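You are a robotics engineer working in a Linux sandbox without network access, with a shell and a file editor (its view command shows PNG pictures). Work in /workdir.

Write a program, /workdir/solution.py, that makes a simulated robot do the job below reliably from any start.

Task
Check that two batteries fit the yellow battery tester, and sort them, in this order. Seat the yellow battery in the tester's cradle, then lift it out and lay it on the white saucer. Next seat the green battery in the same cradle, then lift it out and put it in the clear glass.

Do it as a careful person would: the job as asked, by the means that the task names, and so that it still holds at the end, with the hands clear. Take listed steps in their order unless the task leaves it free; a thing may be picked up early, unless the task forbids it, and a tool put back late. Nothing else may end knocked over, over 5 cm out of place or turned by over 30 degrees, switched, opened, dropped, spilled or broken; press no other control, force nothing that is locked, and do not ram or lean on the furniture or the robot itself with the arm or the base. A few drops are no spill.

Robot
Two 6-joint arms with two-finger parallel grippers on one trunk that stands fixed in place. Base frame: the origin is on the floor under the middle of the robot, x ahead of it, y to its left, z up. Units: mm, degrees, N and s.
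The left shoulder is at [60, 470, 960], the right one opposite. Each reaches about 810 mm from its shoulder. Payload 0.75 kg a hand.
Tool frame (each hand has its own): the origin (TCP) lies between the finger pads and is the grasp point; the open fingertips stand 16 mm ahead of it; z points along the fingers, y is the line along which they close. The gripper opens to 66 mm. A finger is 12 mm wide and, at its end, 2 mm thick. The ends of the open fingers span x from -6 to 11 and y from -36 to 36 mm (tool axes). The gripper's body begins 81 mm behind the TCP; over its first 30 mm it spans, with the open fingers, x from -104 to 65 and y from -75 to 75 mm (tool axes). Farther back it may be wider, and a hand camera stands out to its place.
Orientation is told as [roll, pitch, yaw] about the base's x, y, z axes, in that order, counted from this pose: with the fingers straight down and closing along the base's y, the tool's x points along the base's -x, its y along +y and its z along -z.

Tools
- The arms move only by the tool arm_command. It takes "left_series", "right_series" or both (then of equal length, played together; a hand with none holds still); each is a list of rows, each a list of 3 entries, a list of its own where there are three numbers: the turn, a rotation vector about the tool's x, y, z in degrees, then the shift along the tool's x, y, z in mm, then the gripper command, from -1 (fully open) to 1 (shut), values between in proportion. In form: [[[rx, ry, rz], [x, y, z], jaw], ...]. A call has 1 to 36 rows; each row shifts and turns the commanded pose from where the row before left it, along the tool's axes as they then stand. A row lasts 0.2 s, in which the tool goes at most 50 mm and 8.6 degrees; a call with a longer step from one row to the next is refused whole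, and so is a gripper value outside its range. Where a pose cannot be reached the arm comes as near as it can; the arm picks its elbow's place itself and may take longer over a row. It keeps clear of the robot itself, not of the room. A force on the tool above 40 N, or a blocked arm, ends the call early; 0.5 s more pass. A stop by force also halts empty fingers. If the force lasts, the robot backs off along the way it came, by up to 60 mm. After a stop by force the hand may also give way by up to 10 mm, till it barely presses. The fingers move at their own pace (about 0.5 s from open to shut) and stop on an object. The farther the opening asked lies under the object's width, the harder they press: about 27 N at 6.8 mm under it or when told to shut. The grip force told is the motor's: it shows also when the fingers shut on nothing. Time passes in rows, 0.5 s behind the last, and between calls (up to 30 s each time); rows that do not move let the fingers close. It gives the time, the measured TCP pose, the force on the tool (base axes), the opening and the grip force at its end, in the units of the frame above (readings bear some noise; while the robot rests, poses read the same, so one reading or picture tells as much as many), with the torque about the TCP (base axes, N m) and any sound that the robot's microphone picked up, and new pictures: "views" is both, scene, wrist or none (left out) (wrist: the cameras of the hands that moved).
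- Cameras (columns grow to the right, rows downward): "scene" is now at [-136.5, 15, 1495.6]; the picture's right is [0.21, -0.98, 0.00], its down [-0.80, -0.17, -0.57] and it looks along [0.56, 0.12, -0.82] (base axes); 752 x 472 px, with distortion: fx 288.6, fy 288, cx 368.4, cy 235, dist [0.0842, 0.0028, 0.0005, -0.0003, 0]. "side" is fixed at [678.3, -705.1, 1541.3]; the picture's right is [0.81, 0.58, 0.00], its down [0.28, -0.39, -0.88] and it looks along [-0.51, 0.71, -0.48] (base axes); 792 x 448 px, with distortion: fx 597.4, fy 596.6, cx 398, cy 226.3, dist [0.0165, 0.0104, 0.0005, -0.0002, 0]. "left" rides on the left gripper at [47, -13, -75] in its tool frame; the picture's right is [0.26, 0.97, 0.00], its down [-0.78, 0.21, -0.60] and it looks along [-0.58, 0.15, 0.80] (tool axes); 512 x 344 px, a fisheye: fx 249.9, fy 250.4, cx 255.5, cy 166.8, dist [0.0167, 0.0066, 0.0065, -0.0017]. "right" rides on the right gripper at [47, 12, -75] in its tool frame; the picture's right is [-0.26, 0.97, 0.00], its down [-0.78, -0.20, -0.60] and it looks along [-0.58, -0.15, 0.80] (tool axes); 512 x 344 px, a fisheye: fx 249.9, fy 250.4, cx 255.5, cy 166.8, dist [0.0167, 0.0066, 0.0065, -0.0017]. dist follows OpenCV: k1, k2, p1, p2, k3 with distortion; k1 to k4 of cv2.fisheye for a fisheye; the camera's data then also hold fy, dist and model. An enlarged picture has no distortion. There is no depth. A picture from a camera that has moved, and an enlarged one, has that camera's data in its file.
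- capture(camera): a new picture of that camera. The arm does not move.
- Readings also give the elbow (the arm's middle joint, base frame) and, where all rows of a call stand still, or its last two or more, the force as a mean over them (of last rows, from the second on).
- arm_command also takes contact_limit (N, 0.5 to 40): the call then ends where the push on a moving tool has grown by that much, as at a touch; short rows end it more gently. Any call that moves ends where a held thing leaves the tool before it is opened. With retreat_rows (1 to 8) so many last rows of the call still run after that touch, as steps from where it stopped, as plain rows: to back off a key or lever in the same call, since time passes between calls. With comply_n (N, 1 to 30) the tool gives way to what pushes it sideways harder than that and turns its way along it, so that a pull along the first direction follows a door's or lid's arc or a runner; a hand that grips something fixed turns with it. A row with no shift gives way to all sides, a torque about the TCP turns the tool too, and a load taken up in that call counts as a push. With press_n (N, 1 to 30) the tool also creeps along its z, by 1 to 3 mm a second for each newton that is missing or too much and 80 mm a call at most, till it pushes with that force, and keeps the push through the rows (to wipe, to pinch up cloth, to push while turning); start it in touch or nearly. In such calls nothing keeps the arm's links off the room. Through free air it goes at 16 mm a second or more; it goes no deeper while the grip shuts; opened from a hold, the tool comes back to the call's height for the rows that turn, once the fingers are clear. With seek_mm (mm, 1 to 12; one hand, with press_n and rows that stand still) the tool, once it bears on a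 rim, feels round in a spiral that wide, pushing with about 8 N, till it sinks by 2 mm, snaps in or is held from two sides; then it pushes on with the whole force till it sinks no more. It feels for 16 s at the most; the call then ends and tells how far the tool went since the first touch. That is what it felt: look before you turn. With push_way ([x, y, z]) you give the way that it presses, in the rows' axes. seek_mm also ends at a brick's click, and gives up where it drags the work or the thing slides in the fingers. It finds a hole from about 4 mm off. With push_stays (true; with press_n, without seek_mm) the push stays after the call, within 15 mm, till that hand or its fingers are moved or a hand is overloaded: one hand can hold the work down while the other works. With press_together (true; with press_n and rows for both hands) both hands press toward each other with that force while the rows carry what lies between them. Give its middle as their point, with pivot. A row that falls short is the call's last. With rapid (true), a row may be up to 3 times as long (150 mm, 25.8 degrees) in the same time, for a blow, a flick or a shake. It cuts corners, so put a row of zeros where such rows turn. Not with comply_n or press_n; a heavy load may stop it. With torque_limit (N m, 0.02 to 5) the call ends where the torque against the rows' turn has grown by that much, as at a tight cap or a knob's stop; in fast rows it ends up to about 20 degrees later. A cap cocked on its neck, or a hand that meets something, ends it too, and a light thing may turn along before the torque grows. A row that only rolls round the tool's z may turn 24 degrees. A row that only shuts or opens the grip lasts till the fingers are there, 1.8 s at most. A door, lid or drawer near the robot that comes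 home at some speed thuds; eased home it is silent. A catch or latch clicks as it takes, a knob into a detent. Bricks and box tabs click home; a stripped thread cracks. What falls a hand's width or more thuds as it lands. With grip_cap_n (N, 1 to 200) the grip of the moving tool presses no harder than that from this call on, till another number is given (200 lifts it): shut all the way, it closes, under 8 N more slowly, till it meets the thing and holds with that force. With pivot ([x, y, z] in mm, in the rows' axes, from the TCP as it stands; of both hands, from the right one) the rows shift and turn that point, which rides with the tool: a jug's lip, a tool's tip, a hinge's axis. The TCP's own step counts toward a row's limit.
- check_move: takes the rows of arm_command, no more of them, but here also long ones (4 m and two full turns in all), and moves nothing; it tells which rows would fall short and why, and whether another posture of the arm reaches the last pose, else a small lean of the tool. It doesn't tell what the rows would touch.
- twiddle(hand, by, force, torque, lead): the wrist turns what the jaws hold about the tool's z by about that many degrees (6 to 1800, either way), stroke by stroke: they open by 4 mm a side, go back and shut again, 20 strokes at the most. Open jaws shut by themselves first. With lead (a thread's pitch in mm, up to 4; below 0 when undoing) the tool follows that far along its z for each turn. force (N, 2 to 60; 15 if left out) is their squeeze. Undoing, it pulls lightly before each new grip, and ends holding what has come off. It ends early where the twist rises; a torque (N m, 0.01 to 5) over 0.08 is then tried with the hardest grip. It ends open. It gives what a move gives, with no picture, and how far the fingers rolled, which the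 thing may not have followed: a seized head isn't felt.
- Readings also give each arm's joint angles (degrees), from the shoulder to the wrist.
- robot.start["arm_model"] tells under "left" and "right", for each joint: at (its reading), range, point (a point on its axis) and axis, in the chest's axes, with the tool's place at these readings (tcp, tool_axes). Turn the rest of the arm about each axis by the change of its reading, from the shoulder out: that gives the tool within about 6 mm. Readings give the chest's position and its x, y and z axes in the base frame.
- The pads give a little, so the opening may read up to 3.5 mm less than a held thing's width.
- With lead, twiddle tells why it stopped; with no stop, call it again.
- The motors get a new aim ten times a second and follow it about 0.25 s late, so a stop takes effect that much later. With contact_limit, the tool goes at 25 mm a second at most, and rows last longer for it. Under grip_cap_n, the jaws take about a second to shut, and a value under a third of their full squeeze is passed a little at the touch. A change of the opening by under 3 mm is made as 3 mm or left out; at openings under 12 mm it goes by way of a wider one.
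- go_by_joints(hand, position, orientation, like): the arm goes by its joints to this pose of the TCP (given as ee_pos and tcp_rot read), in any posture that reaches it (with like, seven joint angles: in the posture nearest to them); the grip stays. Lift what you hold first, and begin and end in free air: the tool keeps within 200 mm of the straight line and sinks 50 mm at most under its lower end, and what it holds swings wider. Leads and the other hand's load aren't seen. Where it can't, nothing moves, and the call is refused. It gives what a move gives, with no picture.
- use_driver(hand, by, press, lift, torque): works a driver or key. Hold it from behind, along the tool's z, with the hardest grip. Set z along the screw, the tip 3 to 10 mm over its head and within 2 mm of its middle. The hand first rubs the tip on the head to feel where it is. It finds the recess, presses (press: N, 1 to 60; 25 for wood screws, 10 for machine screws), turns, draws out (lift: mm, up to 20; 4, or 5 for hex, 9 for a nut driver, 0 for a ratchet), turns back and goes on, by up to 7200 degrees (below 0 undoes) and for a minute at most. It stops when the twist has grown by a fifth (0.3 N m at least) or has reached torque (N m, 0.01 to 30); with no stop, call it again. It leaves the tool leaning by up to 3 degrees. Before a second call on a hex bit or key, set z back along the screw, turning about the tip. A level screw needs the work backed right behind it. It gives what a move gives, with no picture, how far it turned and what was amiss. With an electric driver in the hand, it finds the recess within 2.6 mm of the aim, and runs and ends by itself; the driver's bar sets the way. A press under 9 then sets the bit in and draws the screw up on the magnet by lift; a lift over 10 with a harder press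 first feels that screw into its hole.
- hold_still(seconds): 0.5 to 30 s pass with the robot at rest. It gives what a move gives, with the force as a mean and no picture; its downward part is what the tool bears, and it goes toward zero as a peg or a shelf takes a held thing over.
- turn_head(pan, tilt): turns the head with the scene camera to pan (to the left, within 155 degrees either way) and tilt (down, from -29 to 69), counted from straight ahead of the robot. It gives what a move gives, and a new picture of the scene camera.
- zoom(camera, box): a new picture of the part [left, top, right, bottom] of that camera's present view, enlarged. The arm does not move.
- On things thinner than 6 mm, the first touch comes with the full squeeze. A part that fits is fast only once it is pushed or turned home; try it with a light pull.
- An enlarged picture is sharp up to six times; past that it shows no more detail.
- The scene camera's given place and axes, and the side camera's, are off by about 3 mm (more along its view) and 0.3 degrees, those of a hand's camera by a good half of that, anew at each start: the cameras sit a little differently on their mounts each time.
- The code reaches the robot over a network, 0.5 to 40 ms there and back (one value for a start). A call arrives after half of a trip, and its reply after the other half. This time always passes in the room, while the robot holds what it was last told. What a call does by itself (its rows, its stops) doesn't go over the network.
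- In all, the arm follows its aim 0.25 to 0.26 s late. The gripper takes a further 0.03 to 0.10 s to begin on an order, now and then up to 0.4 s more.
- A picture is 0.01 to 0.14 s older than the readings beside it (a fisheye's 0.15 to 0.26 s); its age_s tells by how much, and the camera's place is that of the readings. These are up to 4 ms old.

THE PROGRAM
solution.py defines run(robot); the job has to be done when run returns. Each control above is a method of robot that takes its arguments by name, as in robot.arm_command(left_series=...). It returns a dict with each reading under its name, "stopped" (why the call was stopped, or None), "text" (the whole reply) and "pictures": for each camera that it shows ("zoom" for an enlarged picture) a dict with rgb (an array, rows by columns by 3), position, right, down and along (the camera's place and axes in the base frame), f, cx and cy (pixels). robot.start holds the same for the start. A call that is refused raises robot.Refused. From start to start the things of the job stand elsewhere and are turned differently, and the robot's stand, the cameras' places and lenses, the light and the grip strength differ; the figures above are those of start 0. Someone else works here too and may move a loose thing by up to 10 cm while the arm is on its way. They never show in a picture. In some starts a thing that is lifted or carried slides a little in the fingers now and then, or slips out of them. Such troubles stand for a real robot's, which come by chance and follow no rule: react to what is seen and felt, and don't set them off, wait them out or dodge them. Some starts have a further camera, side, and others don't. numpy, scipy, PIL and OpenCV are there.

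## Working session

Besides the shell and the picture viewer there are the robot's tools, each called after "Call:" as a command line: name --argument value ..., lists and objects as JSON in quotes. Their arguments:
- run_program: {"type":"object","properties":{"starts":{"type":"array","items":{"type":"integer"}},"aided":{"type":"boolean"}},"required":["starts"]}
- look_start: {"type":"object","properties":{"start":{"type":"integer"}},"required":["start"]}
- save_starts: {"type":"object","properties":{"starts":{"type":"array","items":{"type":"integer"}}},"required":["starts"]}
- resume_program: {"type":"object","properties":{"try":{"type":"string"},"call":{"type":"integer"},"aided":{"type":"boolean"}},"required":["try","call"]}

Start 0 reads:
clock: 0.0
left_ee_pos: [295.9, 197.0, 1158.8]
left_tcp_rot: [0.5, 0.4, 0.0]
left_wrist_force: [0.2, -0.5, 0.8]
left_wrist_torque: [-0.03, 0.02, 0.02]
left_finger_gap: 65.9
left_finger_force: 0.0
left_joint angles: [49.2, 4.3, 0.0, 65.5, 0.0, 110.9, 49.2]
left_elbow: [113.0, 407.9, 1255.0]
right_ee_pos: [300.0, -469.6, 1157.4]
right_tcp_rot: [0.1, 0.5, -0.2]
right_wrist_force: [0.3, 1.6, 0.3]
right_wrist_torque: [0.01, 0.04, 0.01]
right_finger_gap: 65.9
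right_finger_force: 0.1
right_joint angles: [0.0, -19.3, 0.0, 91.0, 0.1, 108.9, 0.1]
right_elbow: [17.0, -469.9, 1262.8]
chest position: [0.1, -0.1, 960.0]
chest axes: [[1.0, 0.0, 0.0], [0.0, 1.0, 0.0], [0.0, 0.0, 1.0]]
head pan, tilt: [12.0, 55.0]
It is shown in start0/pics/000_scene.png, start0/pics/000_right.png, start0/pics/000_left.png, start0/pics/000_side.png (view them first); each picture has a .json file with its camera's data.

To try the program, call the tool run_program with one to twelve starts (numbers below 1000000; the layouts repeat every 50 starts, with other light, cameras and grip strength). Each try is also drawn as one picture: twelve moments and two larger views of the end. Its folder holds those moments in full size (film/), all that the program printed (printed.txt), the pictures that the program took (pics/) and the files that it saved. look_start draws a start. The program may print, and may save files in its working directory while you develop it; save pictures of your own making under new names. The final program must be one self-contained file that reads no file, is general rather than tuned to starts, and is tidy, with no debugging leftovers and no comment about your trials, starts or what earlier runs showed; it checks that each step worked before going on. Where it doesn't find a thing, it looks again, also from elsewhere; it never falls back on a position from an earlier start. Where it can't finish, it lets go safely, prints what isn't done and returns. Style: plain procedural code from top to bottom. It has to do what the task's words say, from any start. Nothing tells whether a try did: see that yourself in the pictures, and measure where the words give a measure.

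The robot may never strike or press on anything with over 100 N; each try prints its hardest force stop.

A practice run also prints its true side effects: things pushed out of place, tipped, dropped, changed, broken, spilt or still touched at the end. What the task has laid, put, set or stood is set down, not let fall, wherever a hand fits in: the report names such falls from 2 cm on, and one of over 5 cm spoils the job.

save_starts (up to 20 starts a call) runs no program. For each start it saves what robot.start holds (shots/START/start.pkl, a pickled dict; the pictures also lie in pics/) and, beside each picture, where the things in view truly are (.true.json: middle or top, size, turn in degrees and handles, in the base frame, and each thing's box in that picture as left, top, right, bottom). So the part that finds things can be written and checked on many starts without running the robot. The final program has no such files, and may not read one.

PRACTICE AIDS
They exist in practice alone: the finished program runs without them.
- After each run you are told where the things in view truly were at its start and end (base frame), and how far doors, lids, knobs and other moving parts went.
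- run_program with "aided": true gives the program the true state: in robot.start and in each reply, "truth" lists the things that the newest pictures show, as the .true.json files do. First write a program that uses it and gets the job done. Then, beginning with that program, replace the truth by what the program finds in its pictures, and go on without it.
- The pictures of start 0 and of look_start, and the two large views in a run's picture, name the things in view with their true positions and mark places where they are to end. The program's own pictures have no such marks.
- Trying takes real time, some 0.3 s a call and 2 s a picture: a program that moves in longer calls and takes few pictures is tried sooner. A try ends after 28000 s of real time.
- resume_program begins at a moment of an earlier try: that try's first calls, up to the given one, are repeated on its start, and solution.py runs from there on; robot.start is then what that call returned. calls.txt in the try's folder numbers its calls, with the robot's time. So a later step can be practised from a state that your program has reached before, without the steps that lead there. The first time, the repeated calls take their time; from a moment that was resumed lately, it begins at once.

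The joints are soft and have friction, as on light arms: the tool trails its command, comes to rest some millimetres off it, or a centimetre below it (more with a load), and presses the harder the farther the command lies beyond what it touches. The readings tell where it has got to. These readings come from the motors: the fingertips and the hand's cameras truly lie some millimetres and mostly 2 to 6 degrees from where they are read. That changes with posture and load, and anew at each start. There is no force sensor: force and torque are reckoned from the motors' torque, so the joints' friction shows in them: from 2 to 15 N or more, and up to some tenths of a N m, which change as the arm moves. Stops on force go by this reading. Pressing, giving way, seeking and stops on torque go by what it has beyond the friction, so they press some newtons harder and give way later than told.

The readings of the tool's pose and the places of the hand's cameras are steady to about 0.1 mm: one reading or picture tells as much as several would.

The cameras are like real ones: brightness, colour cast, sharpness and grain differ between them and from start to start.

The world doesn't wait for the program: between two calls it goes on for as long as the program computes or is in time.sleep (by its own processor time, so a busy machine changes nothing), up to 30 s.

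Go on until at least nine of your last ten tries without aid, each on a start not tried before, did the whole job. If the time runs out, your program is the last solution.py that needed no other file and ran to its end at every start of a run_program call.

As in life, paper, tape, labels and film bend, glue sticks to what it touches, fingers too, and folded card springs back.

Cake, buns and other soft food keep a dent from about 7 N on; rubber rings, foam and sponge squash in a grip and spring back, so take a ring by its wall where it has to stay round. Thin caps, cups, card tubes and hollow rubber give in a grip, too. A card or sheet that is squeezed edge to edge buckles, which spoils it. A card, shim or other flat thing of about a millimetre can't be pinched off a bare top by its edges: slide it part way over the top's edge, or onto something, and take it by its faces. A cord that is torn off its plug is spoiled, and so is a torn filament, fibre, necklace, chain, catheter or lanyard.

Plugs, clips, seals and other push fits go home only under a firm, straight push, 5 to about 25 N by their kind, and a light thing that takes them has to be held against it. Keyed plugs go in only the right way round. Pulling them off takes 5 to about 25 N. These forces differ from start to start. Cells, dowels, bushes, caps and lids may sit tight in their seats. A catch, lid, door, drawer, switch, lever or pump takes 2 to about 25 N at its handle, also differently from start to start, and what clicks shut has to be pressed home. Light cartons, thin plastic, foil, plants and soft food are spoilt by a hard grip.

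```bash
cd /workdir && ls -laR . | head -50 && for f in start0/pics/*.json; do echo $f; cat $f; echo; done; nproc; python3 -c "import cv2, scipy, numpy; print(cv2.__version__, scipy.__version__, numpy.__version__)"; pip list 2>/dev/null
```

```text
.:
total 16
drwxr-xr-x  4 agent agent 4096 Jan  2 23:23 .
drwxr-xr-x 22 root  root  4096 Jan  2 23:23 ..
drwxr-xr-x  2 agent agent 4096 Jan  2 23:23 pics
drwxr-xr-x  3 agent agent 4096 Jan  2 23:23 start0

./pics:
total 8
drwxr-xr-x 2 agent agent 4096 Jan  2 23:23 .
drwxr-xr-x 4 agent agent 4096 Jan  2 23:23 ..

./start0:
total 12
drwxr-xr-x 3 agent agent 4096 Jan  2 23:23 .
drwxr-xr-x 4 agent agent 4096 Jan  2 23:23 ..
drwxr-xr-x 2 agent agent 4096 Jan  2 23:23 pics

./start0/pics:
total 1532
drwxr-xr-x 2 agent agent   4096 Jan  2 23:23 .
drwxr-xr-x 3 agent agent   4096 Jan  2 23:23 ..
-rw-r--r-- 1 agent agent    271 Jan  1  1970 000_left.json
-rw-r--r-- 1 agent agent 227232 Jan  1  1970 000_left.png
-rw-r--r-- 1 agent agent    274 Jan  1  1970 000_right.json
-rw-r--r-- 1 agent agent 218846 Jan  1  1970 000_right.png
-rw-r--r-- 1 agent agent    273 Jan  1  1970 000_scene.json
-rw-r--r-- 1 agent agent 496647 Jan  1  1970 000_scene.png
-rw-r--r-- 1 agent agent    272 Jan  1  1970 000_side.json
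-rw-r--r-- 1 agent agent 592978 Jan  1  1970 000_side.png
start0/pics/000_left.json
{"position": [248.8, 182.8, 1233.8], "right": [-0.2553, 0.9668, 0.0099], "down": [0.7793, 0.1997, 0.594], "along": [0.5723, 0.1593, -0.8044], "f": 249.9, "cx": 255.5, "cy": 166.8, "fy": 250.4, "dist": [0.0167, 0.0066, 0.0065, -0.0017], "model": "fisheye", "age_s": 0.228}
start0/pics/000_right.json
{"position": [254.7, -458.9, 1233.0], "right": [0.2597, 0.9657, -0.001], "down": [0.7802, -0.2092, 0.5896], "along": [0.5691, -0.1538, -0.8077], "f": 249.9, "cx": 255.5, "cy": 166.8, "fy": 250.4, "dist": [0.0167, 0.0066, 0.0065, -0.0017], "model": "fisheye", "age_s": 0.188}
start0/pics/000_scene.json
{"position": [-136.5, 15.0, 1495.6], "right": [0.2072, -0.9783, 0.0], "down": [-0.8015, -0.1698, -0.5734], "along": [0.561, 0.1188, -0.8193], "f": 288.6, "cx": 368.4, "cy": 235.0, "fy": 288.0, "dist": [0.0842, 0.0028, 0.0005, -0.0003, 0], "model": "radial", "age_s": 0.093}
start0/pics/000_side.json
{"position": [678.3, -705.1, 1541.3], "right": [0.8131, 0.5821, 0.0], "down": [0.2785, -0.389, -0.8782], "along": [-0.5112, 0.714, -0.4784], "f": 597.4, "cx": 398.0, "cy": 226.3, "fy": 596.6, "dist": [0.0165, 0.0104, 0.0005, -0.0002, 0], "model": "radial", "age_s": 0.079}
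2
4.12.0 1.16.1 2.3.5
```

View /workdir/start0/pics/000_scene.png

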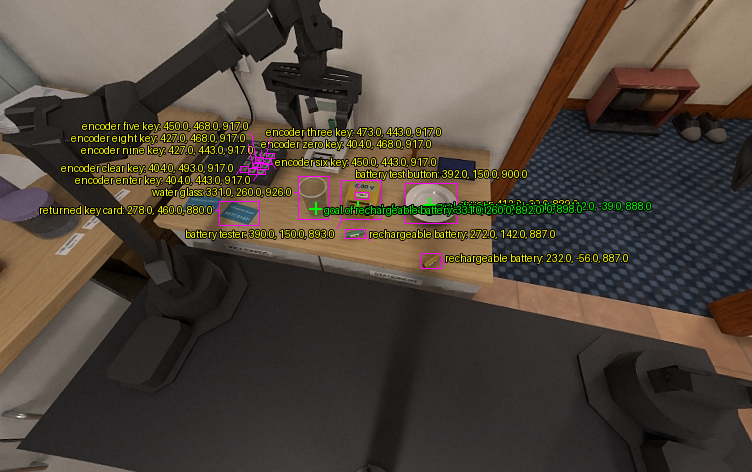

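View /workdir/start0/pics/000_side.png

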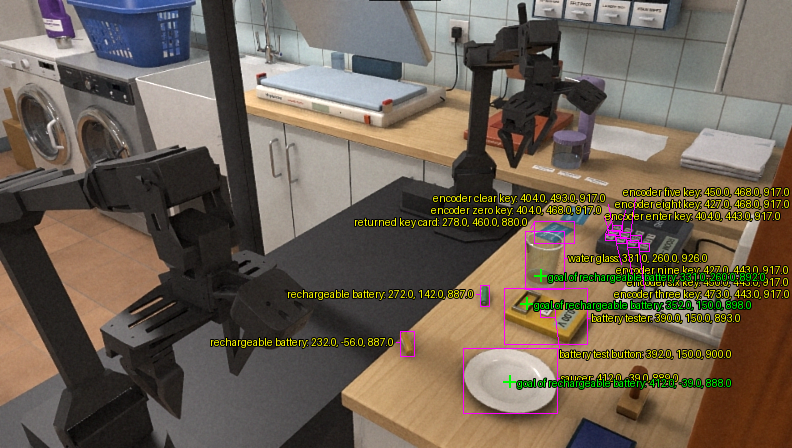

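View /workdir/start0/pics/000_left.png

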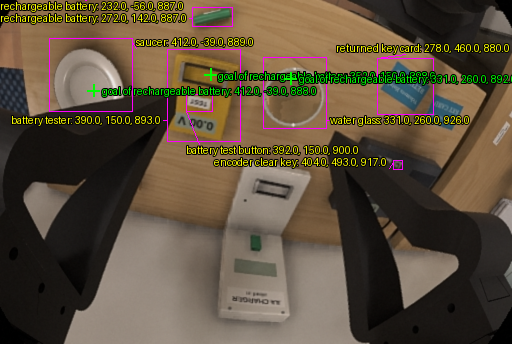

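View /workdir/start0/pics/000_right.png

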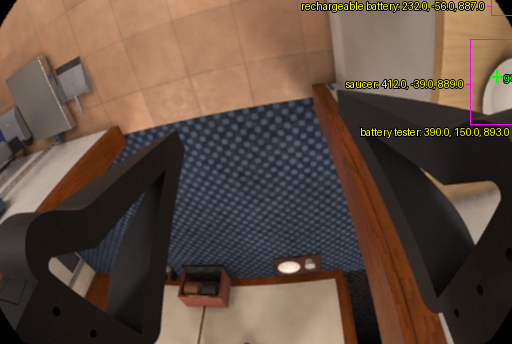

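Call:
save_starts --starts '[0,1,2,3,4,5,6,7,8,9,10,11,12,13,14,15,16,17,18,19]'

```text
shots/0: start.pkl, pics/000_scene.true.json, pics/000_right.true.json, pics/000_left.true.json, pics/000_side.true.json
shots/1: start.pkl, pics/000_scene.true.json, pics/000_right.true.json, pics/000_left.true.json, pics/000_side.true.json
shots/2: start.pkl, pics/000_scene.true.json, pics/000_right.true.json, pics/000_left.true.json, pics/000_side.true.json
shots/3: start.pkl, pics/000_scene.true.json, pics/000_right.true.json, pics/000_left.true.json, pics/000_side.true.json
shots/4: start.pkl, pics/000_scene.true.json, pics/000_right.true.json, pics/000_left.true.json, pics/000_side.true.json
shots/5: start.pkl, pics/000_scene.true.json, pics/000_right.true.json, pics/000_left.true.json, pics/000_side.true.json
shots/6: start.pkl, pics/000_scene.true.json, pics/000_right.true.json, pics/000_left.true.json, pics/000_side.true.json
shots/7: start.pkl, pics/000_scene.true.json, pics/000_right.true.json, pics/000_left.true.json, pics/000_side.true.json
shots/8: start.pkl, pics/000_scene.true.json, pics/000_right.true.json, pics/000_left.true.json, pics/000_side.true.json
shots/9: start.pkl, pics/000_scene.true.json, pics/000_right.true.json, pics/000_left.true.json, pics/000_side.true.json
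shots/10: start.pkl, pics/000_scene.true.json, pics/000_right.true.json, pics/000_left.true.json, pics/000_side.true.json
shots/11: start.pkl, pics/000_scene.true.json, pics/000_right.true.json, pics/000_left.true.json, pics/000_side.true.json
shots/12: start.pkl, pics/000_scene.true.json, pics/000_right.true.json, pics/000_left.true.json, pics/000_side.true.json
shots/13: start.pkl, pics/000_scene.true.json, pics/000_right.true.json, pics/000_left.true.json, pics/000_side.true.json
shots/14: start.pkl, pics/000_scene.true.json, pics/000_right.true.json, pics/000_left.true.json, pics/000_side.true.json
shots/15: start.pkl, pics/000_scene.true.json, pics/000_right.true.json, pics/000_left.true.json, pics/000_side.true.json
shots/16: start.pkl, pics/000_scene.true.json, pics/000_right.true.json, pics/000_left.true.json, pics/000_side.true.json
shots/17: start.pkl, pics/000_scene.true.json, pics/000_right.true.json, pics/000_left.true.json, pics/000_side.true.json
shots/18: start.pkl, pics/000_scene.true.json, pics/000_right.true.json, pics/000_left.true.json, pics/000_side.true.json
shots/19: start.pkl, pics/000_scene.true.json, pics/000_right.true.json, pics/000_left.true.json, pics/000_side.true.json
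```

```bash
cd /workdir && ls -R shots | head -40; cat shots/0/pics/*scene*.true.json
```

```text
shots:
0
1
10
11
12
13
14
15
16
17
18
19
2
3
4
5
6
7
8
9

shots/0:
pics
start.pkl

shots/0/pics:
000_left.json
000_left.png
000_left.true.json
000_right.json
000_right.png
000_right.true.json
000_scene.json
000_scene.png
000_scene.true.json
000_side.json
000_side.png
000_side.true.json

{"time_s": 0.0, "things": [{"name": "rechargeable battery", "centre": [232.0, -56.0, 887.0], "size": [49.0, 14.0, 14.0], "yaw": -42.0, "tilt": 9, "foot_top_z": [879.0, 895.0], "box": [421, 253, 441, 268]}, {"name": "battery tester cradle", "top": [352.0, 150.0, 898.0], "size": [20.0, 56.0], "yaw": 0.0}, {"name": "saucer", "centre": [412.0, -39.0, 889.0], "size": [140.0, 140.0, 18.0], "yaw": 69.0, "tilt": 0, "foot_top_z": [880.0, 898.0], "box": [405, 183, 457, 223]}, {"name": "rechargeable battery", "centre": [272.0, 142.0, 887.0], "size": [49.0, 14.0, 14.0], "yaw": -64.0, "tilt": 9, "foot_top_z": [879.0, 895.0], "box": [345, 229, 365, 238]}, {"name": "water glass", "centre": [331.0, 260.0, 926.0], "size": [70.0, 67.0, 92.0], "yaw": -58.0, "tilt": 0, "foot_top_z": [880.0, 972.0], "box": [298, 176, 328, 219]}, {"name": "battery test button", "centre": [392.0, 150.0, 900.0], "handles": [[392.0, 150.0, 902.0]], "moves": "slides", "axis": [0.0, 0.0, -1.0], "now": -0.0, "shut_open": [0.0, 2.0], "box": [355, 192, 368, 199]}, {"name": "battery tester", "centre": [390.0, 150.0, 893.0], "size": [90.0, 120.0, 26.0], "yaw": -90.0, "tilt": 0, "foot_top_z": [880.0, 906.0], "box": [341, 180, 381, 219]}, {"name": "encoder enter key", "centre": [404.0, 443.0, 917.0], "handles": [[404.0, 443.0, 919.0]], "moves": "slides", "axis": [0.0, 0.0, -1.0], "now": -0.0, "shut_open": [0.0, 2.0], "box": [257, 169, 265,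 174]}, {"name": "encoder nine key", "centre": [427.0, 443.0, 917.0], "handles": [[427.0, 443.0, 919.0]], "moves": "slides", "axis": [0.0, 0.0, -1.0], "now": -0.0, "shut_open": [0.0, 2.0], "box": [260, 163, 268, 169]}, {"name": "encoder six key", "centre": [450.0, 443.0, 917.0], "handles": [[450.0, 443.0, 919.0]], "moves": "slides", "axis": [0.0, 0.0, -1.0], "now": -0.0, "shut_open": [0.0, 2.0], "box": [263, 158, 271, 164]}, {"name": "encoder zero key", "centre": [404.0, 468.0, 917.0], "handles": [[404.0, 468.0, 919.0]], "moves": "slides", "axis": [0.0, 0.0, -1.0], "now": -0.0, "shut_open": [0.0, 2.0], "box": [248, 168, 257, 174]}, {"name": "returned key card", "centre": [278.0, 460.0, 880.0], "size": [86.0, 54.0, 1.0], "yaw": -98.0, "tilt": 0, "foot_top_z": [880.0, 881.0], "box": [219, 201, 259, 225]}, {"name": "encoder eight key", "centre": [427.0, 468.0, 917.0], "handles": [[427.0, 468.0, 919.0]], "moves": "slides", "axis": [0.0, 0.0, -1.0], "now": -0.0, "shut_open": [0.0, 2.0], "box": [252, 163, 260, 167]}, {"name": "encoder three key", "centre": [473.0, 443.0, 917.0], "handles": [[473.0, 443.0, 919.0]], "moves": "slides", "axis": [0.0, 0.0, -1.0], "now": -0.0, "shut_open": [0.0, 2.0], "box": [266, 153, 274, 158]}, {"name": "encoder five key", "centre": [450.0, 468.0, 917.0], "handles": [[450.0, 468.0, 919.0]], "moves": "slides", "axis": [0.0, 0.0, -1.0], "now": -0.0, "shut_open": [0.0, 2.0], "box": [255, 157, 263, 162]}, {"name": "encoder clear key", "centre": [404.0, 493.0, 917.0], "handles": [[404.0, 493.0, 919.0]], "moves": "slides", "axis": [0.0, 0.0, -1.0], "now": -0.0, "shut_open": [0.0, 2.0], "box": [240, 166, 248, 172]}]}
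```

Call:
save_starts --starts '[20,21,22,23,24,25,26,27,28,29,30,31,32,33,34,35,36,37]'

```text
shots/20: start.pkl, pics/000_scene.true.json, pics/000_right.true.json, pics/000_left.true.json, pics/000_side.true.json
shots/21: start.pkl, pics/000_scene.true.json, pics/000_right.true.json, pics/000_left.true.json, pics/000_side.true.json
shots/22: start.pkl, pics/000_scene.true.json, pics/000_right.true.json, pics/000_left.true.json, pics/000_side.true.json
shots/23: start.pkl, pics/000_scene.true.json, pics/000_right.true.json, pics/000_left.true.json, pics/000_side.true.json
shots/24: start.pkl, pics/000_scene.true.json, pics/000_right.true.json, pics/000_left.true.json, pics/000_side.true.json
shots/25: start.pkl, pics/000_scene.true.json, pics/000_right.true.json, pics/000_left.true.json, pics/000_side.true.json
shots/26: start.pkl, pics/000_scene.true.json, pics/000_right.true.json, pics/000_left.true.json, pics/000_side.true.json
shots/27: start.pkl, pics/000_scene.true.json, pics/000_right.true.json, pics/000_left.true.json, pics/000_side.true.json
shots/28: start.pkl, pics/000_scene.true.json, pics/000_right.true.json, pics/000_left.true.json, pics/000_side.true.json
shots/29: start.pkl, pics/000_scene.true.json, pics/000_right.true.json, pics/000_left.true.json, pics/000_side.true.json
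shots/30: start.pkl, pics/000_scene.true.json, pics/000_right.true.json, pics/000_left.true.json, pics/000_side.true.json
shots/31: start.pkl, pics/000_scene.true.json, pics/000_right.true.json, pics/000_left.true.json, pics/000_side.true.json
shots/32: start.pkl, pics/000_scene.true.json, pics/000_right.true.json, pics/000_left.true.json, pics/000_side.true.json
shots/33: start.pkl, pics/000_scene.true.json, pics/000_right.true.json, pics/000_left.true.json, pics/000_side.true.json
shots/34: start.pkl, pics/000_scene.true.json, pics/000_right.true.json, pics/000_left.true.json, pics/000_side.true.json
shots/35: start.pkl, pics/000_scene.true.json, pics/000_right.true.json, pics/000_left.true.json, pics/000_side.true.json
shots/36: start.pkl, pics/000_scene.true.json, pics/000_right.true.json, pics/000_left.true.json, pics/000_side.true.json
shots/37: start.pkl, pics/000_scene.true.json, pics/000_right.true.json, pics/000_left.true.json, pics/000_side.true.json
```

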